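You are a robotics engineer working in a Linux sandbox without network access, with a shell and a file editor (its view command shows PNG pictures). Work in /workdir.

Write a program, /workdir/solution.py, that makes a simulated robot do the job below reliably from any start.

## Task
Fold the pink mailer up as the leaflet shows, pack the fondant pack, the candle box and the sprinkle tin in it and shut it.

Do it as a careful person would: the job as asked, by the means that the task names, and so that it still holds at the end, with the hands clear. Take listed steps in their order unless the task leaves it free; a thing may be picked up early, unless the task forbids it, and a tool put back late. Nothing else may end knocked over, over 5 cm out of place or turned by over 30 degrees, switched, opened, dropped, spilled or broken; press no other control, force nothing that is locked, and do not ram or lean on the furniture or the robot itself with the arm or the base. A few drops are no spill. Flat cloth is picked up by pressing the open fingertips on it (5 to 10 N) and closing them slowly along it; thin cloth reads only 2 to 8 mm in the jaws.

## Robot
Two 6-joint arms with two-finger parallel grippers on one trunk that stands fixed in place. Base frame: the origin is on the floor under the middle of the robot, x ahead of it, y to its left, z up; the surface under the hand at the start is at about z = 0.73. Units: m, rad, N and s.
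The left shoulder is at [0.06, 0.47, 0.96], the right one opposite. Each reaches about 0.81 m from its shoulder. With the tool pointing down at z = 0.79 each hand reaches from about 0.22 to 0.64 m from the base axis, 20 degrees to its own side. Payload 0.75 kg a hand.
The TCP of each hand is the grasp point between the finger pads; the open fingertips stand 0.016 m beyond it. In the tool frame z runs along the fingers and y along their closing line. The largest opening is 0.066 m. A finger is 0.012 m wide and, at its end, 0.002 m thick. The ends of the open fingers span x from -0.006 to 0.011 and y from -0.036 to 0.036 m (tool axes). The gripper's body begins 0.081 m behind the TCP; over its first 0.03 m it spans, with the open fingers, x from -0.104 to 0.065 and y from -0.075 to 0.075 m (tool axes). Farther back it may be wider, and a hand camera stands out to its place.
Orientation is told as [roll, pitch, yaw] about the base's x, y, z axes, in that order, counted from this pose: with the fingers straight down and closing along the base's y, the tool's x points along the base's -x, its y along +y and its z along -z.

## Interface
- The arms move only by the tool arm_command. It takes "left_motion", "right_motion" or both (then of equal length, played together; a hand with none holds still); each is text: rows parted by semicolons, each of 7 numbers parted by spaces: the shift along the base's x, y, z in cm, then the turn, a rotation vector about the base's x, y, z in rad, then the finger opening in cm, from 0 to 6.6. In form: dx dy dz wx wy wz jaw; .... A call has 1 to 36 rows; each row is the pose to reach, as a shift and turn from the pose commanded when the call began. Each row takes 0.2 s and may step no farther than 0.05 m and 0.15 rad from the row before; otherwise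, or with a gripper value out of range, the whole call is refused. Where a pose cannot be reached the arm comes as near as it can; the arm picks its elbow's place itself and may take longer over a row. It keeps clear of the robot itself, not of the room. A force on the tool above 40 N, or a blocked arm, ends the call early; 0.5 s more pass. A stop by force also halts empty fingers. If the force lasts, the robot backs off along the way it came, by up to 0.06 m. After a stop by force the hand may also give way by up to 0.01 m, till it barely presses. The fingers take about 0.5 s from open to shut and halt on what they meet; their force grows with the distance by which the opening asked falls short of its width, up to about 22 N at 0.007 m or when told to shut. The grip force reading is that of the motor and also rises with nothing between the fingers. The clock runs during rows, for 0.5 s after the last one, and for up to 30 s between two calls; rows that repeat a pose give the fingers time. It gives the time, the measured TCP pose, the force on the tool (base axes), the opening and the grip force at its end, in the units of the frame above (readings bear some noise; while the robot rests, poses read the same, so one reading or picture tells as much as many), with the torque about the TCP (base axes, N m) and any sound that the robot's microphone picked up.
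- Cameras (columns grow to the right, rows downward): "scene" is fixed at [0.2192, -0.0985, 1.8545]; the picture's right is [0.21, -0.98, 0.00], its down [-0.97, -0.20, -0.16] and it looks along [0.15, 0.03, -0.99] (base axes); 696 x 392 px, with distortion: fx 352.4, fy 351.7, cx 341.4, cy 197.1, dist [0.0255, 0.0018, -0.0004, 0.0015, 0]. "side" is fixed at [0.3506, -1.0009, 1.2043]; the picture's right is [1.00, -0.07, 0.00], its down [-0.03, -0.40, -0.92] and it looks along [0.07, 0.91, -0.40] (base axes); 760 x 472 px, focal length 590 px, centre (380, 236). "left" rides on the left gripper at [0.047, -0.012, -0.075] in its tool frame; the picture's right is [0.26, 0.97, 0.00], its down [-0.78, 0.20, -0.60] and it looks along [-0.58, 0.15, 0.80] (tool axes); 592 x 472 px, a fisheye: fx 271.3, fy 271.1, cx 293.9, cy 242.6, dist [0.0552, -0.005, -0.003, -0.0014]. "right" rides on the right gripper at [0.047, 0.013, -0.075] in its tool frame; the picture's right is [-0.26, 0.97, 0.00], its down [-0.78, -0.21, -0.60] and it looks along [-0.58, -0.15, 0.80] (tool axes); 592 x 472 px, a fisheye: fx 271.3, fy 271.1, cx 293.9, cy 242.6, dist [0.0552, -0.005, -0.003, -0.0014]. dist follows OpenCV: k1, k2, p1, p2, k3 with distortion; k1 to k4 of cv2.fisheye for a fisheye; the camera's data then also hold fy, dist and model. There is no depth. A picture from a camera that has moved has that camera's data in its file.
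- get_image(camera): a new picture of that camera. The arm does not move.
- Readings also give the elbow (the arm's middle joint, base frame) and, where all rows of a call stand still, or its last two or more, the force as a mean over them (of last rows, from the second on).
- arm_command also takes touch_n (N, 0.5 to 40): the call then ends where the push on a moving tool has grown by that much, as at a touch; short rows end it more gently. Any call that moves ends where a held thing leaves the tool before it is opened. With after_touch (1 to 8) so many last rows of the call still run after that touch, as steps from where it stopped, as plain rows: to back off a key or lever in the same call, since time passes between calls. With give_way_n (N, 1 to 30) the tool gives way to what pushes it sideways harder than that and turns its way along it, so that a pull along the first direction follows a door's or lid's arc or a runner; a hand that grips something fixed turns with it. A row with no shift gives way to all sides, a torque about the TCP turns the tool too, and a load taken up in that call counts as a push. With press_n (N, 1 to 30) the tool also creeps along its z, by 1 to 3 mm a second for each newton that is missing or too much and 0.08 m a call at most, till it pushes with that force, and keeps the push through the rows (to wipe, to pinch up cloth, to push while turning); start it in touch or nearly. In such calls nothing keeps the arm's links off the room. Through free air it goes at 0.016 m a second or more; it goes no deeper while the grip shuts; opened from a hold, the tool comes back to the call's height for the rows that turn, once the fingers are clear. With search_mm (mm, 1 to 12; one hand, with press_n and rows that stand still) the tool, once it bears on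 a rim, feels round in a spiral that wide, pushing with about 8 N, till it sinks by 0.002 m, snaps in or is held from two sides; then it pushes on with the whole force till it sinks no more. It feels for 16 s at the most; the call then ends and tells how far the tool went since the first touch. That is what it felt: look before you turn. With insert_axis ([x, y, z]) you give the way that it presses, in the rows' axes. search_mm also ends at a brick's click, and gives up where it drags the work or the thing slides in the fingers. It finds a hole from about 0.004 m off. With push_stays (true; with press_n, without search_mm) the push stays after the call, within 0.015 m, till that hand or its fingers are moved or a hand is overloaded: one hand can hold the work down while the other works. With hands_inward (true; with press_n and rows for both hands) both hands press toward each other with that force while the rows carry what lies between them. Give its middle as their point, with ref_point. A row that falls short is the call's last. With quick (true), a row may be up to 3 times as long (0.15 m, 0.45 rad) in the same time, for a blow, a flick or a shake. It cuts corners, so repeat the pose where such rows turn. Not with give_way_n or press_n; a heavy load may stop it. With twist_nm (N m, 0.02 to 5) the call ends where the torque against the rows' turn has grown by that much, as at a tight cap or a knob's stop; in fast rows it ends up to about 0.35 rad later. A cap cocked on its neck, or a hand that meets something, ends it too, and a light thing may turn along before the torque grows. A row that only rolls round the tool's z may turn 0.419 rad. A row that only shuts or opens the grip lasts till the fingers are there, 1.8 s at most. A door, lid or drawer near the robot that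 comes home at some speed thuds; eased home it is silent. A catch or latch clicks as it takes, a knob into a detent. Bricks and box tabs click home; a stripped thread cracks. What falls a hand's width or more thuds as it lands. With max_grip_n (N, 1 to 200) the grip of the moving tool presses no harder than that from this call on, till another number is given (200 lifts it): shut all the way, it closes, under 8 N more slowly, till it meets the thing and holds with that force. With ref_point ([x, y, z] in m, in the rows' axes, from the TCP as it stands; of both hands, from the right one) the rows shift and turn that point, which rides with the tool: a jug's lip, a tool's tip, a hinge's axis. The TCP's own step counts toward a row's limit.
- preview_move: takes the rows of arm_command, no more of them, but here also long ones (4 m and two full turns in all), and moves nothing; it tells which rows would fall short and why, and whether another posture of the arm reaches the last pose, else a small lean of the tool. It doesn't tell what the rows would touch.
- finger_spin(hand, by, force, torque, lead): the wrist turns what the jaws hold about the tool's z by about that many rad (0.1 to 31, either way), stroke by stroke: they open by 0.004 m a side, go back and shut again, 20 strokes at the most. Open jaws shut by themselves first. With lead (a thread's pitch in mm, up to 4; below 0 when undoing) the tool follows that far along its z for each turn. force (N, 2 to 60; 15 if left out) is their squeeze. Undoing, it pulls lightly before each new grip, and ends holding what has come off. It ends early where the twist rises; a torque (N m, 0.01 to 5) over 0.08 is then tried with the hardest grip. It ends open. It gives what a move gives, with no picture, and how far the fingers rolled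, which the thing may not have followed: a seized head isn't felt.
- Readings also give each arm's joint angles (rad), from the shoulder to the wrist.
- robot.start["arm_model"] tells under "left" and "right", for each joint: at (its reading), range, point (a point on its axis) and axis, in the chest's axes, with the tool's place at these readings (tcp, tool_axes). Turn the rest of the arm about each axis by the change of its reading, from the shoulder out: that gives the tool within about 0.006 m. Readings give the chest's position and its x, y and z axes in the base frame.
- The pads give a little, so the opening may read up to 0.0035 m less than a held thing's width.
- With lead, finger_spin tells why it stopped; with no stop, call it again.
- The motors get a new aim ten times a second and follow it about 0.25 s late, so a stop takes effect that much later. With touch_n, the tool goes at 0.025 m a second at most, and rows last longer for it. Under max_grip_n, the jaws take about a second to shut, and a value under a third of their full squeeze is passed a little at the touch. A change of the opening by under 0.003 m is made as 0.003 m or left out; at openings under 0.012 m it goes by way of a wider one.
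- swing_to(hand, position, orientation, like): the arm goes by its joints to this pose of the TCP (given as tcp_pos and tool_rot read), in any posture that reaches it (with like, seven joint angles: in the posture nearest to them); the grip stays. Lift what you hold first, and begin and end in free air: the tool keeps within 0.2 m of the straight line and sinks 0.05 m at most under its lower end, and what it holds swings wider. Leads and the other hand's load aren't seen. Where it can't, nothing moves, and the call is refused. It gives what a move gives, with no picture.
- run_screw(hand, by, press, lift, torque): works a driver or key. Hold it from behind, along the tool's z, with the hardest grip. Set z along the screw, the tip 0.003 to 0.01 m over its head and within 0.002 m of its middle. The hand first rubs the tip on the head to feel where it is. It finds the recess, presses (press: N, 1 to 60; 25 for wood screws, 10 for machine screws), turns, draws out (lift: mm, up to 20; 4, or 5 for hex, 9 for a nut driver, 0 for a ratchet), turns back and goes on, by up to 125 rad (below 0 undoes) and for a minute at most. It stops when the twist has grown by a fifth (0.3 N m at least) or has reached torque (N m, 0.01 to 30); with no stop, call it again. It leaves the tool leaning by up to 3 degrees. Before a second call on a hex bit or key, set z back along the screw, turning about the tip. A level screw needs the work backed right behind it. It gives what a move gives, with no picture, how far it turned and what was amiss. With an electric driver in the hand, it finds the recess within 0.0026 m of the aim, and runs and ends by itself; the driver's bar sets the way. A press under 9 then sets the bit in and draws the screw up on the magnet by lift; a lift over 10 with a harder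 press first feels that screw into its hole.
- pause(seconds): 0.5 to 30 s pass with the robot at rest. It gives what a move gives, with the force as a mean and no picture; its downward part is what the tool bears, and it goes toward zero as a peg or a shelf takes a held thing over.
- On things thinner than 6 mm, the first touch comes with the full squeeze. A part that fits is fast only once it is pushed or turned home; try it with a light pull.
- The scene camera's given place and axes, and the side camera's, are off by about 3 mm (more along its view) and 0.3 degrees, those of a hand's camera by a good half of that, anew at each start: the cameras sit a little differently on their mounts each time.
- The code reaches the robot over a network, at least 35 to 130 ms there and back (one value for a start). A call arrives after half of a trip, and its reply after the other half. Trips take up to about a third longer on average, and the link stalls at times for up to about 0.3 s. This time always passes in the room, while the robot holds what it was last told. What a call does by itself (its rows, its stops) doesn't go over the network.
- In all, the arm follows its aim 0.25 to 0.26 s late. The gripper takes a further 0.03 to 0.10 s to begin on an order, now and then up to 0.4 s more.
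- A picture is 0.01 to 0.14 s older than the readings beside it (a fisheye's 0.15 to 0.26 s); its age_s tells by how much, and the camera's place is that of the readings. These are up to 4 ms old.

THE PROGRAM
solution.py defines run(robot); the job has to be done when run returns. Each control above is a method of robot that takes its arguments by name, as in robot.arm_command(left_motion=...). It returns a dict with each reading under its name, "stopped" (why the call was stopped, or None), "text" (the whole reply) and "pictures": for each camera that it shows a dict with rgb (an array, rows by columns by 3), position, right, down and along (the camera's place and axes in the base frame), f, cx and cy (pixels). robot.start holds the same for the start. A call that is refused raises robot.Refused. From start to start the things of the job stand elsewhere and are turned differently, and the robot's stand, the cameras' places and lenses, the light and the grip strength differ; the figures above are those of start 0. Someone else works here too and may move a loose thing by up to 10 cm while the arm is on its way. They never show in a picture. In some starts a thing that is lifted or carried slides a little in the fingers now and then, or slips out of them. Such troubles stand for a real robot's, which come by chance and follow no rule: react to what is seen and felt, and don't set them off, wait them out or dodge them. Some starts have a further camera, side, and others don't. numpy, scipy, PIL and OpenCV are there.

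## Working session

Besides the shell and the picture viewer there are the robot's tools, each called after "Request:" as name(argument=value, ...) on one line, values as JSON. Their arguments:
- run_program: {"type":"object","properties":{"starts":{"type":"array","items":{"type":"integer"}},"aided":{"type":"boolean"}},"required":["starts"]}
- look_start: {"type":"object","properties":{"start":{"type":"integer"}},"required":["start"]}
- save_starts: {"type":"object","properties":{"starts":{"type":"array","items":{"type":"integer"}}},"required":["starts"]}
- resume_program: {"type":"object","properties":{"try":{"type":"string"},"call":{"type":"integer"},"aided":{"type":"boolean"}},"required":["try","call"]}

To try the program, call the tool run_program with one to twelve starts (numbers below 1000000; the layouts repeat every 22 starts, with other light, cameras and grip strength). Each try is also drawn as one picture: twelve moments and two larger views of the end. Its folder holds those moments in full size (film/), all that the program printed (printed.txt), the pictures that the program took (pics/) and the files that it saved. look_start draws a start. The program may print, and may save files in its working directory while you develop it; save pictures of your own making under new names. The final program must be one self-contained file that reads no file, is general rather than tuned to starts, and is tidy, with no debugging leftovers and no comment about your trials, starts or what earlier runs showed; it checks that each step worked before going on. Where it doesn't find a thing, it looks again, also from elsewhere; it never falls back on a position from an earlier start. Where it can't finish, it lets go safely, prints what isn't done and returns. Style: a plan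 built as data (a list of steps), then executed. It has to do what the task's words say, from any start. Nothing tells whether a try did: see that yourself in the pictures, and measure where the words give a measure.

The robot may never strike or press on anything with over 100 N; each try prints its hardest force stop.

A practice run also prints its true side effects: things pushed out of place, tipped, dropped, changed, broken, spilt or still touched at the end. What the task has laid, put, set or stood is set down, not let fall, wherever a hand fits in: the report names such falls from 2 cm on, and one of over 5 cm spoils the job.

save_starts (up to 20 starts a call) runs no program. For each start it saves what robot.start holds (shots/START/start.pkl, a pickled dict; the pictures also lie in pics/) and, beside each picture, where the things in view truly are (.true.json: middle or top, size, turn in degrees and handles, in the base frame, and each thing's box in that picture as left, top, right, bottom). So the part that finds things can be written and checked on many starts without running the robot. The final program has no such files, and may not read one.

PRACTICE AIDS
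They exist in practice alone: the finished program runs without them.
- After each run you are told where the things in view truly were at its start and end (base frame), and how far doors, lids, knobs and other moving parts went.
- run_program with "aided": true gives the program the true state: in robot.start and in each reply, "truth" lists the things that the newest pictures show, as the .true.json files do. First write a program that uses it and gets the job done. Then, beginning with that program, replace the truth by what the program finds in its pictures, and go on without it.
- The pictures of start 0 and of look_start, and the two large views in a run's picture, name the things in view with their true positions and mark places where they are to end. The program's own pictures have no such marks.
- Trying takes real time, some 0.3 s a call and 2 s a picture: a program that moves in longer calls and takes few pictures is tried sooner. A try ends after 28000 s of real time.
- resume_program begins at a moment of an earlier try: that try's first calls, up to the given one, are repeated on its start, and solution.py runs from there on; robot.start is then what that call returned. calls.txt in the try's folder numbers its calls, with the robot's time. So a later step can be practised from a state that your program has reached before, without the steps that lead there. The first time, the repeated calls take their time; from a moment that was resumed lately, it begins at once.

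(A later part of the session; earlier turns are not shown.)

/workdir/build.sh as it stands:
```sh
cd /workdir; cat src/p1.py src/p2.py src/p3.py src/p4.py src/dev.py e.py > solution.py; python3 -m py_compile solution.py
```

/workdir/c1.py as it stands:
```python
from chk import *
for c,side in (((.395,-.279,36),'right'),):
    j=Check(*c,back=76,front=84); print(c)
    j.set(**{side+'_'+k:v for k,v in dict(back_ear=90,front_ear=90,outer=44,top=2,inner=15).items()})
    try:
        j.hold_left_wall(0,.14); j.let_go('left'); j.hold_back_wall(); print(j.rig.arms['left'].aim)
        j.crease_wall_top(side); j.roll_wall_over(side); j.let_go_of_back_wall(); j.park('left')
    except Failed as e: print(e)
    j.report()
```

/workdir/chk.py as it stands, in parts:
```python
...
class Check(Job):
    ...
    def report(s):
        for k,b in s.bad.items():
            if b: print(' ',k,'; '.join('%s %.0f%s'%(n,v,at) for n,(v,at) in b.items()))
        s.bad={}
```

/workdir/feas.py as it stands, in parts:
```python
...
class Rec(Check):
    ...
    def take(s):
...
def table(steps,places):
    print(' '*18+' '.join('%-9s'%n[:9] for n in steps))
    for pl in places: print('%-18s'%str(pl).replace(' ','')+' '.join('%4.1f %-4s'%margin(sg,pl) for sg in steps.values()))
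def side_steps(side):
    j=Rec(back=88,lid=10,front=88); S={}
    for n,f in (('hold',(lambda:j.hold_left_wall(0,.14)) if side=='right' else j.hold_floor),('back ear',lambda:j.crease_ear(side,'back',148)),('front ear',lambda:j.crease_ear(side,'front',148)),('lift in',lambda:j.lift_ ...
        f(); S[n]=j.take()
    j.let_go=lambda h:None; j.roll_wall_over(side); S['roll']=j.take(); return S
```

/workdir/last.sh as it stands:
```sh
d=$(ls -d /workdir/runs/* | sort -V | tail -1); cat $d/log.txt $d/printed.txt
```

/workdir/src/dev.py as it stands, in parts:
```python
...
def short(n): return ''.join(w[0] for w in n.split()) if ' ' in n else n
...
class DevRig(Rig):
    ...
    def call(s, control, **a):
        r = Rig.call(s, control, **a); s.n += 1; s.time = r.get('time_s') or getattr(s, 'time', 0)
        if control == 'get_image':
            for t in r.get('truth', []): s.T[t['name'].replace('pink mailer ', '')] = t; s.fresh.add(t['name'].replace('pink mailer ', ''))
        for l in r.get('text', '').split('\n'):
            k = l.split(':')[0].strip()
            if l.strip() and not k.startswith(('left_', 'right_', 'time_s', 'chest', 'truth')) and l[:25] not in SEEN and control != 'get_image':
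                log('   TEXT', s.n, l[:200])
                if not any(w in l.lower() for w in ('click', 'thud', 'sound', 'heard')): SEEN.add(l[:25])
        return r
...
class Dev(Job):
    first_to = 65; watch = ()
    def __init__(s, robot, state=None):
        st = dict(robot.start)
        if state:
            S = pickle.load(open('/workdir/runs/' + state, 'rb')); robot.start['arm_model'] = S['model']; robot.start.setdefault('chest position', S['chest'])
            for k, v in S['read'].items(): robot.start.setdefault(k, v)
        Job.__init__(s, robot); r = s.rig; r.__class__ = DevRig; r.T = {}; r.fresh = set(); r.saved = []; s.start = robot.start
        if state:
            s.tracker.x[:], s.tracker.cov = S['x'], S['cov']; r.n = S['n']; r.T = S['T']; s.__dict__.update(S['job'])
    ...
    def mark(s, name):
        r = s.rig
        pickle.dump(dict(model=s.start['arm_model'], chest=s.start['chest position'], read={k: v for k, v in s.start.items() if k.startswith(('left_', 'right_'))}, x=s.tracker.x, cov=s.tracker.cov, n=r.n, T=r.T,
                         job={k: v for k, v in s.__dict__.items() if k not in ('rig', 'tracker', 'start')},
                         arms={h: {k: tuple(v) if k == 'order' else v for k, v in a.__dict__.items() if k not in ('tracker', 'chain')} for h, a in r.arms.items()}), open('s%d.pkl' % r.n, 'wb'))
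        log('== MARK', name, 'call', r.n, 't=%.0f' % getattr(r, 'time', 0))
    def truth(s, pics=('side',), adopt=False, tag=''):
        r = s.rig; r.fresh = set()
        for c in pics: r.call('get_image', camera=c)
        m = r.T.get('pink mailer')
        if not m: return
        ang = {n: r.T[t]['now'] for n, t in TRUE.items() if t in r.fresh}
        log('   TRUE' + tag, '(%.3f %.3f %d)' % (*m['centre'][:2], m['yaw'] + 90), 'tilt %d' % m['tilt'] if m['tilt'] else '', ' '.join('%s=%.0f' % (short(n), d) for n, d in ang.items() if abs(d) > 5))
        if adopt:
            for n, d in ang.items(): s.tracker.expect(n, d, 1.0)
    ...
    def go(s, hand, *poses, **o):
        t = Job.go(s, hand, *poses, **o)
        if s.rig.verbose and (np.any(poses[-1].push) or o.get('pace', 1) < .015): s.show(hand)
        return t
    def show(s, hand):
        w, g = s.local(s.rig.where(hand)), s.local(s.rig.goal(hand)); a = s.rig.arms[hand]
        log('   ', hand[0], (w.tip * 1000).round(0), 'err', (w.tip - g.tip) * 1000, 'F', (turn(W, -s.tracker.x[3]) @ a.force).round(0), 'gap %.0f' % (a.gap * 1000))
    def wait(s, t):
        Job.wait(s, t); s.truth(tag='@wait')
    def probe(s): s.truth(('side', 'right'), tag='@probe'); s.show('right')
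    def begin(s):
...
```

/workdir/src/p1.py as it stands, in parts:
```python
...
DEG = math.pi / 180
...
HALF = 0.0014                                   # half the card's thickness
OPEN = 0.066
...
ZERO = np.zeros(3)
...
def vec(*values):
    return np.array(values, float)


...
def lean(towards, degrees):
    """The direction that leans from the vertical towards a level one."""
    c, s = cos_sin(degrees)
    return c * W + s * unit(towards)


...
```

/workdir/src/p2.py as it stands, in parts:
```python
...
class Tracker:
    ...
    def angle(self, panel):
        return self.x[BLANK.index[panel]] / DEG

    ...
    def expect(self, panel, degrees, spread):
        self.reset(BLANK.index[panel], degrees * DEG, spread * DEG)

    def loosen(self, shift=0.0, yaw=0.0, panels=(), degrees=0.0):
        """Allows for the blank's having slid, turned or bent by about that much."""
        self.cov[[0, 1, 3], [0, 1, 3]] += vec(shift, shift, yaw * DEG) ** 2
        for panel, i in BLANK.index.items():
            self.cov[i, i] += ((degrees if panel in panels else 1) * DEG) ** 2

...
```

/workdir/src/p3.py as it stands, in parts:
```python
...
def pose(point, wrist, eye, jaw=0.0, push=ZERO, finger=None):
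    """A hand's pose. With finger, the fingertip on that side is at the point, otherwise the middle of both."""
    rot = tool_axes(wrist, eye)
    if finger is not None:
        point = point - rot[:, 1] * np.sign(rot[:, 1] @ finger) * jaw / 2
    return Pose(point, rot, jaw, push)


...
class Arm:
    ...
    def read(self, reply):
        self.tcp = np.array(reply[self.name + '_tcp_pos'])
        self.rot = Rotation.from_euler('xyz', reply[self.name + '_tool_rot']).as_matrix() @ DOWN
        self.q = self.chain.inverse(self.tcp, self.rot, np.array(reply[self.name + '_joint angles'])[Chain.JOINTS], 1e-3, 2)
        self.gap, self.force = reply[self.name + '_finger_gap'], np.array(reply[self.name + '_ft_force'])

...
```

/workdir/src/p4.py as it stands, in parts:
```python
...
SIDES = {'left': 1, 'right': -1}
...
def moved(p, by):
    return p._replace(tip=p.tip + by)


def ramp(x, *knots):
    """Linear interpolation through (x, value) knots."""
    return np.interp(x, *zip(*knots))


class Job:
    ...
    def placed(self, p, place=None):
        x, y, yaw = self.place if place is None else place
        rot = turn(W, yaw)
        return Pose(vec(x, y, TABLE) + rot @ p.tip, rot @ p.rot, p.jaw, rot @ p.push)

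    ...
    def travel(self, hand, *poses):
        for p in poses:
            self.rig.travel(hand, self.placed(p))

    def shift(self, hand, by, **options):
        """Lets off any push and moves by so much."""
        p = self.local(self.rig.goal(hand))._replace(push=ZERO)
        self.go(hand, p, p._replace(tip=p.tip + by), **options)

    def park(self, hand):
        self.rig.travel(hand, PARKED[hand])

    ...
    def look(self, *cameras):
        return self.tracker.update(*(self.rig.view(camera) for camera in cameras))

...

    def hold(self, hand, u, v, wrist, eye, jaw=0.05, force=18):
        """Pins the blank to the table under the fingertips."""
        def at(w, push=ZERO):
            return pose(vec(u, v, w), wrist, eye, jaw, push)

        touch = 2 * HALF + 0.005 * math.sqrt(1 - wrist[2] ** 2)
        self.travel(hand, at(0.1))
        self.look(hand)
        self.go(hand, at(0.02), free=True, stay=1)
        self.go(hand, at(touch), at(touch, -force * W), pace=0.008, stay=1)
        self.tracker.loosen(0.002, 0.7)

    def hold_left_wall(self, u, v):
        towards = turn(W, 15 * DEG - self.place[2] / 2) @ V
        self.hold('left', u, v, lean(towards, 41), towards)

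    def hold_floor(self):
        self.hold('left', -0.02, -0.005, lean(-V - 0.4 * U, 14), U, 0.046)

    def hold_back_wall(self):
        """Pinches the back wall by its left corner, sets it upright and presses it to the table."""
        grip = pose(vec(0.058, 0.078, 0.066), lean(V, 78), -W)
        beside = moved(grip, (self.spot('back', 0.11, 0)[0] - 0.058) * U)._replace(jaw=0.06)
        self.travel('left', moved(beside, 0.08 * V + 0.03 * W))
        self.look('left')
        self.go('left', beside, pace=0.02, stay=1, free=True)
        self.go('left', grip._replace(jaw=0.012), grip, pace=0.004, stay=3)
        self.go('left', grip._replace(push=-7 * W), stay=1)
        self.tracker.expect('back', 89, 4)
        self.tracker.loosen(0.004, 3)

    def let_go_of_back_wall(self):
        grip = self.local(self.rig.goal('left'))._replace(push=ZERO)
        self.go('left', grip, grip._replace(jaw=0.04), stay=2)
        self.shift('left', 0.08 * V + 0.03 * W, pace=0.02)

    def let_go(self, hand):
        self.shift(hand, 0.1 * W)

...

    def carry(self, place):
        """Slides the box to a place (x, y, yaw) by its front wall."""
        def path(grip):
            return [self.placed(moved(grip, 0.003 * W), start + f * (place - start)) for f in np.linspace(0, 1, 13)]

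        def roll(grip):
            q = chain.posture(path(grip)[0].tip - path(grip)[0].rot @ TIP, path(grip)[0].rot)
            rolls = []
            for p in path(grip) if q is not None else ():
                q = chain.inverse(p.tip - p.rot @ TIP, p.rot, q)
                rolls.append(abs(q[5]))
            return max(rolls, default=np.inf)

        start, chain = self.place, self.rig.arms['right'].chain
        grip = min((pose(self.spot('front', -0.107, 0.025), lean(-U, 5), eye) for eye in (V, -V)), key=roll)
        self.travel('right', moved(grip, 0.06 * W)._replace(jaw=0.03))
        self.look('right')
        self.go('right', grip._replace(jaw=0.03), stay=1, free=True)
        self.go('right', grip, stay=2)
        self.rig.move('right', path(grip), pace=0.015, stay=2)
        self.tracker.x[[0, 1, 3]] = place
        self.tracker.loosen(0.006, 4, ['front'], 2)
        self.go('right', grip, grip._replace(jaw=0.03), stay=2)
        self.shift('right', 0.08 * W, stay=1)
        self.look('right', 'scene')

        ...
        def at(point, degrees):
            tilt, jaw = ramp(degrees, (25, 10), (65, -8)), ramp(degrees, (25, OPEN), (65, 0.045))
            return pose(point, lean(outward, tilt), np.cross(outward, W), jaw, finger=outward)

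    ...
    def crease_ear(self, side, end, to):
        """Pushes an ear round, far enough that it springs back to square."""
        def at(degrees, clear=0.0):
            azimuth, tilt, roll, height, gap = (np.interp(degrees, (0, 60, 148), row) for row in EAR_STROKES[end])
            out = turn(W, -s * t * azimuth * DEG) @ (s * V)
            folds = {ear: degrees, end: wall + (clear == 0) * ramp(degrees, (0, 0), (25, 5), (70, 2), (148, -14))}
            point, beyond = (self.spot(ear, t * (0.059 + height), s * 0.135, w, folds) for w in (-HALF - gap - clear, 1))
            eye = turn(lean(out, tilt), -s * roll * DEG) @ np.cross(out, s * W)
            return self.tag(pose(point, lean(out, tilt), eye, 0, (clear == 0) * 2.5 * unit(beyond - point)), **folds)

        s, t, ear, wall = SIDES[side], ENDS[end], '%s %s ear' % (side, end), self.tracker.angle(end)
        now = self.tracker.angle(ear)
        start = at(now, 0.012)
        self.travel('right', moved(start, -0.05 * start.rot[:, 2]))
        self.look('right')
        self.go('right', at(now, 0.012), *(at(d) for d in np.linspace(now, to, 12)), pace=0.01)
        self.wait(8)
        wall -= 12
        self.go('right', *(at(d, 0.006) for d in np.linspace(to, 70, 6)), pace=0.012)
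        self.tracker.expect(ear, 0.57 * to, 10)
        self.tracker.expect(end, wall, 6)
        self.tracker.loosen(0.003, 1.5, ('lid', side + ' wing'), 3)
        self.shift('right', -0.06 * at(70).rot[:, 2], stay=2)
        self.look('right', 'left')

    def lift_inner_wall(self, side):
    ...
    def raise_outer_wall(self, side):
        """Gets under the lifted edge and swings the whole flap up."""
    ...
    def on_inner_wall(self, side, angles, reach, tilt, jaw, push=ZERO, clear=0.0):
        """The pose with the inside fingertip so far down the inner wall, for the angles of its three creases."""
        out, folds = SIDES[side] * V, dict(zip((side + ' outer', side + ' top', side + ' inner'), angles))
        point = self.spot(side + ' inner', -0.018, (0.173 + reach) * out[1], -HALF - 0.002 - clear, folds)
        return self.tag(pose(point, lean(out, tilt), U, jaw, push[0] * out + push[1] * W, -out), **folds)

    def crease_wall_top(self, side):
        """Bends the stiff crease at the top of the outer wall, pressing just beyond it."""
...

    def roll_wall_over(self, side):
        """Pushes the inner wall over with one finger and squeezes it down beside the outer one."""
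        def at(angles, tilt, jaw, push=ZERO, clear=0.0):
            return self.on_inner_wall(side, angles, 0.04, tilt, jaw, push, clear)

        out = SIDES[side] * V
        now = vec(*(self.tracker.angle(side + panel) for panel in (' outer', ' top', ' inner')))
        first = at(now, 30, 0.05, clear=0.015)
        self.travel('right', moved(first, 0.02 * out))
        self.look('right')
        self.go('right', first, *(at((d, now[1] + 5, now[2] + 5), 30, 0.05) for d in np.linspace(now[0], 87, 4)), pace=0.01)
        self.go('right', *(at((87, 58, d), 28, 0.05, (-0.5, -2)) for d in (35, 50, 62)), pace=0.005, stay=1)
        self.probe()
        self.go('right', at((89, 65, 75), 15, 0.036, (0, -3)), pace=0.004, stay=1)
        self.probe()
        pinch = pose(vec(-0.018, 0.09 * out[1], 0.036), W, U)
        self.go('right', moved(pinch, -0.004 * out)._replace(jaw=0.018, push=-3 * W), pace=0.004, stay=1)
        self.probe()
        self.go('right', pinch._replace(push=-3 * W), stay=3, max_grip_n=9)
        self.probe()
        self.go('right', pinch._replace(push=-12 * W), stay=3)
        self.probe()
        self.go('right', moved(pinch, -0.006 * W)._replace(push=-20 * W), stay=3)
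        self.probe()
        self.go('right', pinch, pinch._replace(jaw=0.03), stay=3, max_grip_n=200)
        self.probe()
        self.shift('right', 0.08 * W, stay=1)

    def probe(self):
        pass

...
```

```bash
cd /workdir
python3 - <<'EOF'
s=open('/workdir/src/p4.py').read()
old=s[s.index("        self.go('right', *(at((87, 58, d), 28"):s.index("    def probe(self):")]
new='''        self.go('right', *(at((87, 70, d), 28, 0.05, (-0.5, -1)) for d in (23, 38, 50)), at((89, 75, 62), 15, 0.038), pace=0.005)
        pinch = pose(vec(-0.018, 0.09 * out[1], 0.036), W, U)
        self.go('right', moved(pinch, -0.008 * out)._replace(jaw=0.026), pace=0.004)
        self.probe()
        self.go('right', moved(pinch, -0.003 * out)._replace(jaw=0.012), pinch, stay=3, pace=0.002)
        self.probe()
        self.go('right', pinch, stay=3, max_grip_n=8)
        self.probe()
        self.go('right', moved(pinch, -0.008 * W)._replace(push=-18 * W), stay=3)
        self.probe()
        self.go('right', moved(pinch, -0.008 * W), moved(pinch, -0.008 * W)._replace(jaw=0.014), stay=3)
        self.probe()
        self.go('right', moved(pinch, -0.008 * W)._replace(jaw=0.03), stay=3, max_grip_n=200)
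        self.wait(5)
        self.shift('right', 0.08 * W, stay=1)

'''
s=s.replace(old,new)
open('/workdir/src/p4.py','w').write(s)
s=open('/workdir/src/dev.py').read()
s=s.replace("def probe(s): s.truth(('side', 'right'), tag='@probe'); s.show('right')","def probe(s): s.truth(('side',), tag='@probe'); s.show('right')")
s=s.replace("'gap %.0f' % (a.gap * 1000))","'gap %.1f' % (a.gap * 1000), 'grip', s.rig.last.get(hand + '_finger_force'))").replace("        if control == 'get_image':\n","        if 'left_finger_force' in r: s.last = r\n        if control == 'get_image':\n")
s=s.replace("'%s=%.0f' % (short(n), d)","('%s=%.1f' if s.fine else '%s=%.0f') % (short(n), d)").replace("first_to = 65; watch = ()","fine = False; watch = ()").replace("not k.startswith(('left_', 'right_',","not k.startswith(('left_', 'right_', 'left joints', 'right joints',")
open('/workdir/src/dev.py','w').write(s)
EOF
cat > e.py <<'EOF'
STATE = '042_start4/s336.pkl'
def script(j):
    j.rig.verbose = False; j.watch = (); j.fine = True
    j.roll_wall_over('right'); j.truth(('side', 'scene')); j.mark('rolled')
    j.let_go_of_back_wall(); j.park('left'); j.park('right'); j.truth(('side', 'scene'), adopt=True); j.mark('free')
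EOF
sh build.sh
```

```text
(no output)
```

Request:
resume_program(try="042_start4", call=336, aided=true)

```text
start 4: the program ran to its end; ended at 628 s after 27 calls; force stops 0; side effects: none; picture: runs/044_start4/film.png
truly, at the start (base frame, m): pink mailer middle [0.371, -0.265, 0.731], turned -89.0 degrees; fondant pack middle [0.588, 0.151, 0.746], turned 8.0 degrees; pink mailer inside top [0.375, -0.265, 0.733], turned -89.0 degrees; candle box middle [0.568, 0.239, 0.746], turned 17.0 degrees; sprinkle tin middle [0.609, 0.063, 0.746], turned 13.0 degrees; pink mailer back wall middle [0.467, -0.263, 0.731], turned to 0.0 degrees (shut 90.0, open 0.0); pink mailer left outer wall middle [0.369, -0.135, 0.731], turned to -0.0 degrees (shut 90.0, open 0.0); pink mailer left back ear middle [0.463, -0.147, 0.731], turned to 0.0 degrees (shut 90.0, open 0.0); pink mailer left wall top middle [0.368, -0.095, 0.731], turned to 0.0 degrees (shut 90.0, open 0.0); pink mailer front wall middle [0.276, -0.267, 0.731], turned to -0.0 degrees (shut 90.0, open 0.0); pink mailer left front ear middle [0.275, -0.151, 0.731], turned to -0.0 degrees (shut 90.0, open 0.0); pink mailer left inner wall middle [0.367, -0.056, 0.731], turned to 0.0 degrees (shut 90.0, open 0.0); pink mailer lid middle [0.561, -0.261, 0.731], turned to 0.0 degrees (shut 90.0, open 0.0); pink mailer left lid wing middle [0.558, -0.152, 0.731], turned to 0.0 degrees (shut 90.0, open 0.0); pink mailer right back ear middle [0.468, -0.379, 0.731], turned to 0.0 degrees (shut 90.0, open 0.0); pink mailer right outer wall middle [0.374, -0.395, 0.731], turned to 0.0 degrees (shut 90.0, open 0.0)
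truly, at the end (base frame, m): pink mailer middle [0.398, -0.278, 0.731], turned -54.0 degrees; fondant pack middle [0.588, 0.151, 0.746], turned 8.0 degrees; pink mailer inside top [0.401, -0.276, 0.733], turned -54.0 degrees; candle box middle [0.568, 0.239, 0.746], turned 17.0 degrees; sprinkle tin middle [0.609, 0.063, 0.746], turned 13.0 degrees; pink mailer right front ear middle [0.422, -0.373, 0.769], turned to 88.8 degrees (shut 90.0, open 0.0); pink mailer front wall middle [0.347, -0.315, 0.768], turned to 84.2 degrees (shut 90.0, open 0.0); pink mailer right inner wall middle [0.461, -0.365, 0.813], turned to 44.8 degrees (shut 90.0, open 0.0); pink mailer right wall top middle [0.48, -0.39, 0.791], turned to 54.0 degrees (shut 90.0, open 0.0); pink mailer right outer wall middle [0.466, -0.373, 0.76], turned to 50.4 degrees (shut 90.0, open 0.0); pink mailer right back ear middle [0.483, -0.328, 0.771], turned to 89.4 degrees (shut 90.0, open 0.0); pink mailer right lid wing middle [0.529, -0.318, 0.86], turned to 1.2 degrees (shut 90.0, open 0.0); pink mailer left front ear middle [0.278, -0.222, 0.766], turned to -0.9 degrees (shut 90.0, open 0.0); pink mailer lid middle [0.465, -0.229, 0.86], turned to 1.3 degrees (shut 90.0, open 0.0); pink mailer tuck flap middle [0.477, -0.22, 0.948], turned to 0.8 degrees (shut 90.0, open 0.0); pink mailer back wall middle [0.451, -0.239, 0.767], turned to 78.6 degrees (shut 90.0, open 0.0)
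truly, parts that move: pink mailer back wall turns from 90 (shut) to 0 (open) degrees: 0 at the start, 0 to 90.1 on the way, 78.6 at the end; pink mailer left outer wall turns from 90 (shut) to 0 (open) degrees: -0 at the start, -0 to 0.2 on the way, 0.2 at the end; pink mailer left back ear turns from 90 (shut) to 0 (open) degrees: 0 at the start, -0.8 to 0 on the way, -0.8 at the end; pink mailer left wall top turns from 90 (shut) to 0 (open) degrees: 0 at the start, 0 to 0.7 on the way, 0.6 at the end; pink mailer front wall turns from 90 (shut) to 0 (open) degrees: -0 at the start, -0 to 85 on the way, 84.2 at the end; pink mailer left front ear turns from 90 (shut) to 0 (open) degrees: -0 at the start, -1 to -0 on the way, -0.9 at the end; pink mailer left inner wall turns from 90 (shut) to 0 (open) degrees: 0 at the start, 0 to 0.1 on the way, 0.1 at the end; pink mailer lid turns from 90 (shut) to 0 (open) degrees: 0 at the start, 0 to 1.4 on the way, 1.3 at the end
```

```bash
cd /workdir; sh last.sh
```

```text
   look right 73/88  rfe 93/88
   TRUE@probe (0.397 -0.278 36)  front=85.0 back=90.0 rfe=89.8 rbe=89.5 ro=89.1 rt=94.1 ri=61.8
    r [-16. -83.  39.] err [ 1.6 -1.3  3.1] F [ 6. -3. -0.] gap 26.2 grip 1.3
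   TRUE@probe (0.397 -0.278 36)  front=84.3 back=90.1 rfe=89.6 rbe=89.5 ro=89.2 rt=89.6 ri=75.6
    r [-16. -87.  39.] err [2.3 3.2 3.2] F [-7.  6.  6.] gap 18.2 grip 31.6
   TRUE@probe (0.397 -0.278 36)  front=84.3 back=90.1 rfe=89.5 rbe=89.5 ro=89.2 rt=89.3 ri=76.0
    r [-16. -87.  39.] err [2.3 3.1 3.2] F [-5.  4.  7.] gap 18.6 grip 8.5
   TRUE@probe (0.397 -0.278 36)  front=84.3 back=90.0 rfe=89.5 rbe=89.5 ro=89.2 rt=89.0 ri=76.5
    r [-16. -85.  23.] err [ 1.9  5.1 -5.3] F [ 4.  2. 16.] gap 22.8 grip 10.4
   TRUE@probe (0.397 -0.278 36)  front=84.3 back=90.0 rfe=89.5 rbe=89.5 ro=89.2 rt=86.7 ri=79.7
    r [-17. -85.  23.] err [ 0.7  5.4 -5.4] F [ 7.  1. -4.] gap 22.0 grip 7.5
   TRUE@wait (0.397 -0.278 36)  front=84.3 back=90.0 rfe=89.5 rbe=89.5 ro=89.1 rt=86.7 ri=77.3
   TRUE (0.398 -0.278 36)  back=89.9 rfe=88.8 rbe=89.4 ro=50.4 rt=54.0 ri=44.8
== MARK rolled call 356 t=613
   TRUE (0.398 -0.278 36)  front=84.2 back=78.6 rfe=88.8 rbe=89.4 ro=50.4 rt=54.0 ri=44.8
== MARK free call 363 t=628
```

```bash
cd /workdir && python3 - <<'EOF'
s=open('/workdir/src/p4.py').read()
old=s[s.index("    def roll_wall_over(self, side):"):s.index("    def probe(self):")]
new='''    def roll_wall_over(self, side):
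        """Pushes the inner wall over with one finger and squeezes it down beside the outer one."""
        def at(angles, tilt, jaw, clear=0.0):
            return self.on_inner_wall(side, angles, 0.057, tilt, jaw, ZERO, clear)

        out = SIDES[side] * V
        now = vec(*(self.tracker.angle(side + panel) for panel in (' outer', ' top', ' inner')))
        first = at(now, 30, OPEN, clear=0.015)
        self.travel('right', moved(first, 0.02 * out))
        self.look('right')
        self.go('right', first, *(at((d, now[1] + 5, now[2] + 5), 30, OPEN) for d in np.linspace(now[0], 87, 4)), pace=0.012)
        self.go('right', at((87, 70, 25), 30, OPEN), at((87, 78, 42), 24, OPEN), at((88, 82, 55), 12, 0.053), pace=0.008)
        self.probe()
        pinch = pose(vec(-0.018, 0.09 * out[1], 0.017), W, U)
        self.go('right', moved(pinch, -0.014 * out - 0.002 * W)._replace(jaw=0.038), pace=0.004)
        self.probe()
        self.go('right', moved(pinch, -0.006 * out)._replace(jaw=0.022), moved(pinch, 0.004 * W), stay=2, pace=0.002)
        self.probe()
        self.go('right', pinch, stay=3, max_grip_n=8)
        self.probe()
        self.go('right', moved(pinch, -0.004 * W)._replace(push=-16 * W), stay=3)
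        self.probe()
        self.go('right', moved(pinch, -0.004 * W), moved(pinch, -0.004 * W)._replace(jaw=0.014), stay=3)
        self.probe()
        self.go('right', moved(pinch, -0.004 * W)._replace(jaw=0.03), stay=3, max_grip_n=200)
        self.wait(5)
        self.shift('right', 0.1 * W, stay=1)

'''
s=s.replace(old,new)
open('/workdir/src/p4.py','w').write(s)
EOF
python3 c1.py | grep roll_wall | sed 's/right [a-z ]*\/\(tip\|finger\) -\?[0-9]*\( @[0-9]*\)\?;\?//g'; sh build.sh
```

```text
  roll_wall_over:378 r 
  roll_wall_over:379 r 
  roll_wall_over:382 r       
  roll_wall_over:384 r      
  roll_wall_over:386 r     
  roll_wall_over:388 r     
  roll_wall_over:390 r      
  roll_wall_over:392 r 
  roll_wall_over:394 r  
```

Request:
resume_program(try="042_start4", call=336, aided=true)

```text
start 4: the program ran to its end; ended at 630 s after 28 calls; force stops 0; side effects: none; picture: runs/045_start4/film.png
truly, at the start (base frame, m): pink mailer middle [0.371, -0.265, 0.731], turned -89.0 degrees; fondant pack middle [0.588, 0.151, 0.746], turned 8.0 degrees; pink mailer inside top [0.375, -0.265, 0.733], turned -89.0 degrees; candle box middle [0.568, 0.239, 0.746], turned 17.0 degrees; sprinkle tin middle [0.609, 0.063, 0.746], turned 13.0 degrees; pink mailer back wall middle [0.467, -0.263, 0.731], turned to 0.0 degrees (shut 90.0, open 0.0); pink mailer left outer wall middle [0.369, -0.135, 0.731], turned to -0.0 degrees (shut 90.0, open 0.0); pink mailer left back ear middle [0.463, -0.147, 0.731], turned to 0.0 degrees (shut 90.0, open 0.0); pink mailer left wall top middle [0.368, -0.095, 0.731], turned to 0.0 degrees (shut 90.0, open 0.0); pink mailer front wall middle [0.276, -0.267, 0.731], turned to -0.0 degrees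 (shut 90.0, open 0.0); pink mailer left front ear middle [0.275, -0.151, 0.731], turned to -0.0 degrees (shut 90.0, open 0.0); pink mailer left inner wall middle [0.367, -0.056, 0.731], turned to 0.0 degrees (shut 90.0, open 0.0); pink mailer lid middle [0.561, -0.261, 0.731], turned to 0.0 degrees (shut 90.0, open 0.0); pink mailer left lid wing middle [0.558, -0.152, 0.731], turned to 0.0 degrees (shut 90.0, open 0.0); pink mailer right back ear middle [0.468, -0.379, 0.731], turned to 0.0 degrees (shut 90.0, open 0.0); pink mailer right outer wall middle [0.374, -0.395, 0.731], turned to 0.0 degrees (shut 90.0, open 0.0)
truly, at the end (base frame, m): pink mailer middle [0.397, -0.278, 0.731], turned -54.0 degrees; fondant pack middle [0.588, 0.151, 0.746], turned 8.0 degrees; pink mailer inside top [0.4, -0.276, 0.733], turned -54.0 degrees; candle box middle [0.568, 0.239, 0.746], turned 17.0 degrees; sprinkle tin middle [0.609, 0.063, 0.746], turned 13.0 degrees; pink mailer right front ear middle [0.422, -0.371, 0.768], turned to 89.5 degrees (shut 90.0, open 0.0); pink mailer front wall middle [0.348, -0.314, 0.768], turned to 87.9 degrees (shut 90.0, open 0.0); pink mailer right wall top middle [0.45, -0.352, 0.805], turned to 80.8 degrees (shut 90.0, open 0.0); pink mailer right inner wall middle [0.448, -0.348, 0.77], turned to 98.6 degrees (shut 90.0, open 0.0); pink mailer right outer wall middle [0.452, -0.354, 0.768], turned to 89.7 degrees (shut 90.0, open 0.0); pink mailer right lid wing middle [0.507, -0.334, 0.862], turned to 1.2 degrees (shut 90.0, open 0.0); pink mailer tuck flap middle [0.441, -0.246, 0.952], turned to 0.8 degrees (shut 90.0, open 0.0); pink mailer lid middle [0.443, -0.245, 0.862], turned to 1.3 degrees (shut 90.0, open 0.0);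 pink mailer right back ear middle [0.476, -0.332, 0.767], turned to 89.5 degrees (shut 90.0, open 0.0); pink mailer left front ear middle [0.28, -0.22, 0.767], turned to -0.9 degrees (shut 90.0, open 0.0); pink mailer back wall middle [0.445, -0.244, 0.768], turned to 90.1 degrees (shut 90.0, open 0.0)
truly, parts that move: pink mailer back wall turns from 90 (shut) to 0 (open) degrees: 0 at the start, 0 to 90.2 on the way, 90.1 at the end; pink mailer left outer wall turns from 90 (shut) to 0 (open) degrees: -0 at the start, -0 to 0.2 on the way, 0.2 at the end; pink mailer left back ear turns from 90 (shut) to 0 (open) degrees: 0 at the start, -0.8 to 0 on the way, -0.8 at the end; pink mailer left wall top turns from 90 (shut) to 0 (open) degrees: 0 at the start, 0 to 0.6 on the way, 0.6 at the end; pink mailer front wall turns from 90 (shut) to 0 (open) degrees: -0 at the start, -0 to 87.9 on the way, 87.9 at the end; pink mailer left front ear turns from 90 (shut) to 0 (open) degrees: -0 at the start, -0.9 to -0 on the way, -0.9 at the end; pink mailer left inner wall turns from 90 (shut) to 0 (open) degrees: 0 at the start, 0 to 0.1 on the way, 0.1 at the end; pink mailer lid turns from 90 (shut) to 0 (open) degrees: 0 at the start, 0 to 1.4 on the way, 1.3 at the end
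```

```bash
cd /workdir; sh last.sh
```

```text
   look right 117/136  rfe 93/88
   TRUE@probe (0.397 -0.278 36)  front=84.1 back=90.1 rfe=89.3 rbe=89.5 ro=88.7 rt=90.8 ri=41.9
    r [-16. -72.  34.] err [ 1.7 -0.1  1.8] F [ 8. -4. -4.] gap 53.6 grip 0.5
   TRUE@probe (0.397 -0.278 36)  front=84.4 back=90.1 rfe=89.4 rbe=89.5 ro=89.0 rt=91.5 ri=63.3
    r [-16. -77.  17.] err [ 1.6 -1.1  1.6] F [ 0. -0.  4.] gap 38.4 grip 0.9
   TRUE@probe (0.396 -0.278 35)  front=84.2 back=90.2 rfe=89.6 rbe=89.6 ro=90.0 rt=69.0 ri=111.0
    r [-19. -90.  19.] err [-1.1 -0.2 -2.4] F [  1.   1. -10.] gap 8.4 grip 19.2
   TRUE@probe (0.397 -0.278 36)  front=84.2 back=90.1 rfe=89.6 rbe=89.6 ro=90.0 rt=69.4 ri=110.6
    r [-17. -91.  18.] err [ 0.9 -1.1  1.4] F [-6.  3.  4.] gap 8.4 grip 18.9
   TEXT 348 heard: click, click
   TRUE@probe (0.397 -0.278 36)  front=86.8 back=90.1 rfe=89.6 rbe=89.6 ro=90.0 rt=81.1 ri=99.2
    r [-16. -91.  13.] err [ 1.7 -1.   0.5] F [-5.  3. 25.] gap 8.4 grip 19.0
   TRUE@probe (0.397 -0.278 36)  front=87.9 back=90.1 rfe=89.5 rbe=89.5 ro=89.7 rt=80.8 ri=98.6
    r [-16. -91.  13.] err [ 2.1 -1.   0.3] F [-1.  1.  1.] gap 14.4 grip 0.0
   TRUE@wait (0.397 -0.278 36)  front=87.9 back=90.1 rfe=89.5 rbe=89.5 ro=89.7 rt=80.8 ri=98.6
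   TRUE (0.397 -0.278 36)  back=90.1 rfe=89.5 rbe=89.5 ro=89.7 rt=80.8 ri=98.6
== MARK rolled call 357 t=615
   TRUE (0.397 -0.278 36)  front=87.9 back=90.1 rfe=89.5 rbe=89.5 ro=89.7 rt=80.8 ri=98.6
== MARK free call 364 t=630
```

```bash
cd /workdir
cat feas.py c2.py
```

```text
"""feasibility maps: record a step's poses in the mailer frame, then IK margins over places"""
from chk import *
class Rec(Check):
    def __init__(s,**ang):
        Check.__init__(s,0,0,0,**ang); s.seg=[]; s.last={}; r=s.rig
        def travel(h,p): s.seg.append((h,[p])); s.last[h]=p
        def move(h,goals,**o):
            seg=[g for g in s.seg if g[0]==h][-1][1]
            for g in goals:
                sh,an=apart(s.last[h],g); seg+=between(s.last[h],g,math.ceil(max(an/.3,.5))); s.last[h]=g
            return ''
        r.travel,r.move,r.goal,r.where=travel,move,(lambda h:s.last[h]),(lambda h:s.last[h]); r.trim=r.anchor=lambda *a:None; s.tracker.touch=lambda *a:None
    def take(s):
        out=[]
        for h,ps in s.seg:
            keep=[ps[0]]
            for p in ps[1:]:
                sh,an=apart(keep[-1],p)
                if sh>.02 or an>.2: keep.append(p)
            out.append((h,keep))
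        s.seg=[]; return out
J=Check(.36,-.27,0); CLD={}
def margin(segs,place):
    m={}; place=vec(*place)*(1,1,DEG)
    for h,poses in segs:
        ch=J.rig.arms[h].chain; q=None
        for p in poses:
            p=Job.placed(J,moved(p,-TABLE*W),place); tcp=p.tip-p.rot@TIP
            if q is None:
                lim=ch.limits; ch.limits=np.tile([-9,9],(6,1)); q=ch.posture(tcp,p.rot); ch.limits=lim
                if q is None: return -9,h[0]+'X'
            else: q=ch.inverse(tcp,p.rot,q,steps=10)
            j=ch.joints(q)[2]; k=round(p.jaw*100); Q=(CLD.setdefault(k,cloud(k/100)[0][::3]) -TIP)@p.rot.T+p.tip if k in CLD or CLD.setdefault(k,cloud(k/100)[0][::3]) is not None else 0
            l=np.minimum(q-ch.limits[:,0],ch.limits[:,1]-q)
            n={'s':(q[4]-.15)*10,'j%d'%(l.argmin()+1):l.min()*(10 if l.argmin()>2 else 25),'r':(.598-np.linalg.norm(j[4]-j[1]))*100,
               'p':(np.linalg.norm(np.maximum(np.c_[Q[:,0]-.18,np.abs(Q[:,2]-.803)-.03],0),axis=1).min()-.012)*100}
            for k,v in n.items(): m[h[0]+k]=min(m.get(h[0]+k,9),v)
    k=min(m,key=m.get); return m[k],k
def table(steps,places):
    print(' '*18+' '.join('%-9s'%n[:9] for n in steps))
    for pl in places: print('%-18s'%str(pl).replace(' ','')+' '.join('%4.1f %-4s'%margin(sg,pl) for sg in steps.values()))
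def side_steps(side):
    j=Rec(back=88,lid=10,front=88); S={}
    for n,f in (('hold',(lambda:j.hold_left_wall(0,.14)) if side=='right' else j.hold_floor),('back ear',lambda:j.crease_ear(side,'back',148)),('front ear',lambda:j.crease_ear(side,'front',148)),('lift in',lambda:j.lift_inner_wall(side)),('flat',lambda:j.crease_inner_wall(side)),('lift out',lambda:j.lift_outer_wall(side))):
        f(); S[n]=j.take()
    j.let_go=lambda h:None; j.roll_wall_over(side); S['roll']=j.take(); return S
from feas import *
table(side_steps('left'),[(x,y,a) for a in (180,190,200,210) for x,y in ((.30,-.12),(.33,-.11))])
```

```bash
cd /workdir && python3 - <<'EOF'
s=open('/workdir/src/p4.py').read()
s=s.replace('''    def hold(self, hand, u, v, wrist, eye, jaw=0.05, force=18):
        """Pins the blank to the table under the fingertips."""
        def at(w, push=ZERO):
            return pose(vec(u, v, w), wrist, eye, jaw, push)

        touch = 2 * HALF + 0.005 * math.sqrt(1 - wrist[2] ** 2)
        self.travel(hand, at(0.1))
        self.look(hand)
        self.go(hand, at(0.02), free=True, stay=1)
''','''    def hold(self, hand, u, v, wrist, eye, jaw=0.05, force=18, height=2 * HALF):
        """Pins the blank to the table under the fingertips."""
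        def at(w, push=ZERO):
            return pose(vec(u, v, w), wrist, eye, jaw, push)

        touch = height + 0.005 * math.sqrt(1 - wrist[2] ** 2)
        self.travel(hand, at(max(0.1, touch + 0.05)))
        self.look(hand)
        self.go(hand, at(touch + 0.014), free=True, stay=1)
''')
old=s[s.index("    def hold_floor(self):"):s.index("    def hold_back_wall(self):")]
s=s.replace(old,'''    def hold_right_wall(self):
        """Leans on the ridge of the finished wall."""
        self.hold('left', 0, -0.082, lean(-V, 36), -V, 0.04, height=0.072)

''')
open('/workdir/src/p4.py','w').write(s)
s=open('/workdir/feas.py').read()
s=s[:s.index("def side_steps")]+'''def side_steps(side):
    j=Rec(back=88,front=88); S={}
    for n,f in (('hold',(lambda:j.hold_left_wall(0,.14)) if side=='right' else j.hold_right_wall),('back ear',lambda:j.crease_ear(side,'back',148)),('front ear',lambda:j.crease_ear(side,'front',148)),('lift in',lambda:j.lift_inner_wall(side)),('raise',lambda:j.raise_outer_wall(side)),('top',lambda:j.crease_wall_top(side)),('roll',lambda:j.roll_wall_over(side))):
        f(); S[n]=j.take()
    return S
'''
s=s.replace("'s':(q[4]-.15)*10","'s':(abs(q[4])-.15)*10")
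open('/workdir/feas.py','w').write(s)
EOF
cat > c2.py <<'EOF'
from feas import *
table(side_steps('left'),[(x,y,a) for a in (180,190,200,210) for x,y in ((.33,-.2),(.37,-.2),(.35,-.25),(.39,-.25))])
EOF
time python3 c2.py
```

```text
                  hold      back ear  front ear lift in   raise     top       roll     
(0.33,-0.2,180)    5.1 ls   -1.2 rp    6.0 rs    3.2 rs    8.0 rs    5.4 rs    3.8 rs  
(0.37,-0.2,180)    3.5 lr   -0.6 rp    6.4 rs    4.0 rs    8.6 rs    6.0 rs    4.6 rs  
(0.35,-0.25,180)   0.3 lr   -1.2 rp    6.7 rs    3.8 rs    8.8 rs    6.3 rs    4.2 rs  
(0.39,-0.25,180)  -9.0 lX    1.3 rp    7.2 rs    4.5 rs    9.0 rs    6.8 rs    4.9 rs  
(0.33,-0.2,190)    3.8 ls    0.3 rp    7.0 rs    4.2 rs    9.0 rs    6.6 rs    4.6 rs  
(0.37,-0.2,190)    4.6 ls    4.0 rj6   7.6 rs    5.0 rs    9.0 rs    7.2 rs    5.4 rs  
(0.35,-0.25,190)   1.7 lr    2.3 rp    7.8 rs    4.8 rs    9.0 rs    7.4 rs    4.7 rs  
(0.39,-0.25,190)  -0.2 lr    3.3 rj6   8.4 rs    5.6 rs    8.8 rj2   8.0 rs    5.5 rs  
(0.33,-0.2,200)    3.1 ls    3.7 rj6   8.1 rs    5.2 rs    9.0 rs    7.7 rs    5.1 rs  
(0.37,-0.2,200)    3.7 ls    2.8 rj6   8.1 rj2   6.1 rs    7.3 rj2   8.5 rs    5.9 rs  
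(0.35,-0.25,200)   2.3 lr    3.3 rj6   8.9 rs    5.7 rs    7.9 rj2   8.5 rs    5.0 rs  
(0.39,-0.25,200)   0.6 lr    2.5 rj6   6.2 rr    6.6 rs    5.1 rj2   9.0 rs    5.8 rs  
(0.33,-0.2,210)    2.6 lp    2.8 rj6   7.9 rr    6.2 rs    6.3 rj2   8.9 rs    5.4 rs  
(0.37,-0.2,210)    3.8 ls    2.0 rj6   3.9 rr    7.2 rs    2.9 rj2   9.0 rs    6.2 rs  
(0.35,-0.25,210)   2.0 lr    2.7 rj6   6.2 rr    6.7 rs    4.2 rj2   9.0 rs    5.3 rs  
(0.39,-0.25,210)   0.6 lr    1.9 rj6   2.2 rr    7.7 rs   -0.3 rj2   9.0 rs    6.1 rs  
real	0m3.163s
user	0m3.057s
sys	0m0.112s
```

```bash
cd /workdir && python3 - <<'EOF'
s=open('/workdir/src/p4.py').read()
s=s.replace("folds = {ear: degrees, end: wall + (clear == 0) * ramp(degrees, (0, 0), (25, 5), (70, 2), (148, -14))}","folds = {ear: degrees, end: wall + loose * (clear == 0) * ramp(degrees, (0, 0), (25, 5), (70, 2), (148, -14))}")
s=s.replace("        now = self.tracker.angle(ear)\n","        now, loose = self.tracker.angle(ear), side == 'right'\n").replace("        wall -= 12\n","        wall -= 12 * loose\n")
s=s.replace("self.placed(moved(grip, 0.003 * W), start","self.placed(moved(grip, lift * W), start").replace("def carry(self, place):","def carry(self, place, lift=0.003):")
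old=s[s.index("        self.go('right', at((87, 70, 25), 30, OPEN)"):s.index("    def probe(self):")]
new='''        pinch = pose(vec(-0.018, 0.09 * out[1], 0.017), W, U)
        self.go('right', at((87, 70, 25), 30, OPEN), at((87, 78, 42), 24, OPEN), at((88, 82, 55), 12, 0.053),
                moved(pinch, -0.014 * out - 0.002 * W)._replace(jaw=0.038), pace=0.006)
        self.go('right', moved(pinch, -0.006 * out)._replace(jaw=0.022), moved(pinch, 0.004 * W), stay=2, pace=0.002)
        self.probe()
        low = moved(pinch, -0.004 * W)
        self.go('right', pinch, low._replace(push=-16 * W), stay=3)
        self.probe()
        self.go('right', low, low._replace(jaw=0.03), stay=3)
        self.shift('right', 0.1 * W, stay=1)
        for panel, degrees in ((' outer', 90), (' top', 82), (' inner', 98), (' front ear', 90), (' back ear', 90)):
            self.tracker.expect(side + panel, degrees, 1.5)
        self.tracker.expect('front', 88, 2)
        self.tracker.loosen(0.003, 1.5)

'''
s=s.replace(old,new)
open('/workdir/src/p4.py','w').write(s)
EOF
cat > c1.py <<'EOF'
from chk import *
j=Check(.397,-.278,36,back=90,front=88,right_outer=90,right_top=82,right_inner=98,right_back_ear=90,right_front_ear=90)
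j.carry(vec(.36,-.21,200*DEG),.006); j.hold_right_wall()
for e in ('back','front'): j.crease_ear('left',e,150)
j.lift_inner_wall('left'); j.raise_outer_wall('left'); j.crease_wall_top('left'); j.roll_wall_over('left'); j.let_go('left')
j.report()
EOF
python3 c1.py | sed 's/left [a-z ]*\/\(tip\) -\?[0-9]*\( @[0-9]*\)\?;\?//g'
```

```text
  carry:185 r front/tip -1
  carry:186 r front/tip -1; lid/d405 -1; tuck/d405 -1; right wing/d405 3; right wing/rail -1; lid/rail -1; tuck/wrist -1; lid/finger -1; tuck/forearm -21; back/tip -1; left wing/d405 -1; lid/wrist -1
  carry:189 r front/tip -1
  hold:82 l hands d405-d405 2
  hold:84 l right wing/rail 2
  hold:85 l right front ear/tip 5; right back ear/tip 5; right wing/rail -1; right outer/tip 3; right top/tip -1; right inner/tip -1
  crease_ear:293 r left back ear/finger 5 @0; table 6 @150; left inner/rail 3 @150; left top/rail 4 @150; left wing/rail -1 @150; left outer/rail 5 @150; left front ear/finger -0 @0; front/finger 4 @150
  crease_ear:296 r table 6 @150; left front ear/eye 4 @134; left wing/rail 2 @150; left top/rail 5 @150; left inner/rail 3 @150; left back ear/finger 6 @118
  lift_inner_wall:310 r 
  crease_wall_top:356 r left inner/finger -1 @48
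  roll_wall_over:379 r 
  roll_wall_over:381 r    tuck/forearm 0; left back ear/finger 4; left outer/finger -1; left top/finger 0; left inner/finger -1
  roll_wall_over:383 r tuck/forearm 4; left front ear/finger -1; left back ear/finger 5;  left top/finger -0; left inner/finger -1; 
  roll_wall_over:386 r  left back ear/finger 4;  left top/finger -0; left inner/finger -1; tuck/forearm 5
  roll_wall_over:388 r tuck/forearm 5;  left back ear/finger 4;  left top/finger -0; left inner/finger -1
  roll_wall_over:389 r tuck/forearm 5; left inner/finger -1; 
  <module>:5 l right front ear/tip 5; right back ear/tip 5; right wing/rail -1; right outer/tip 3; right top/tip -1; right inner/tip -1
```

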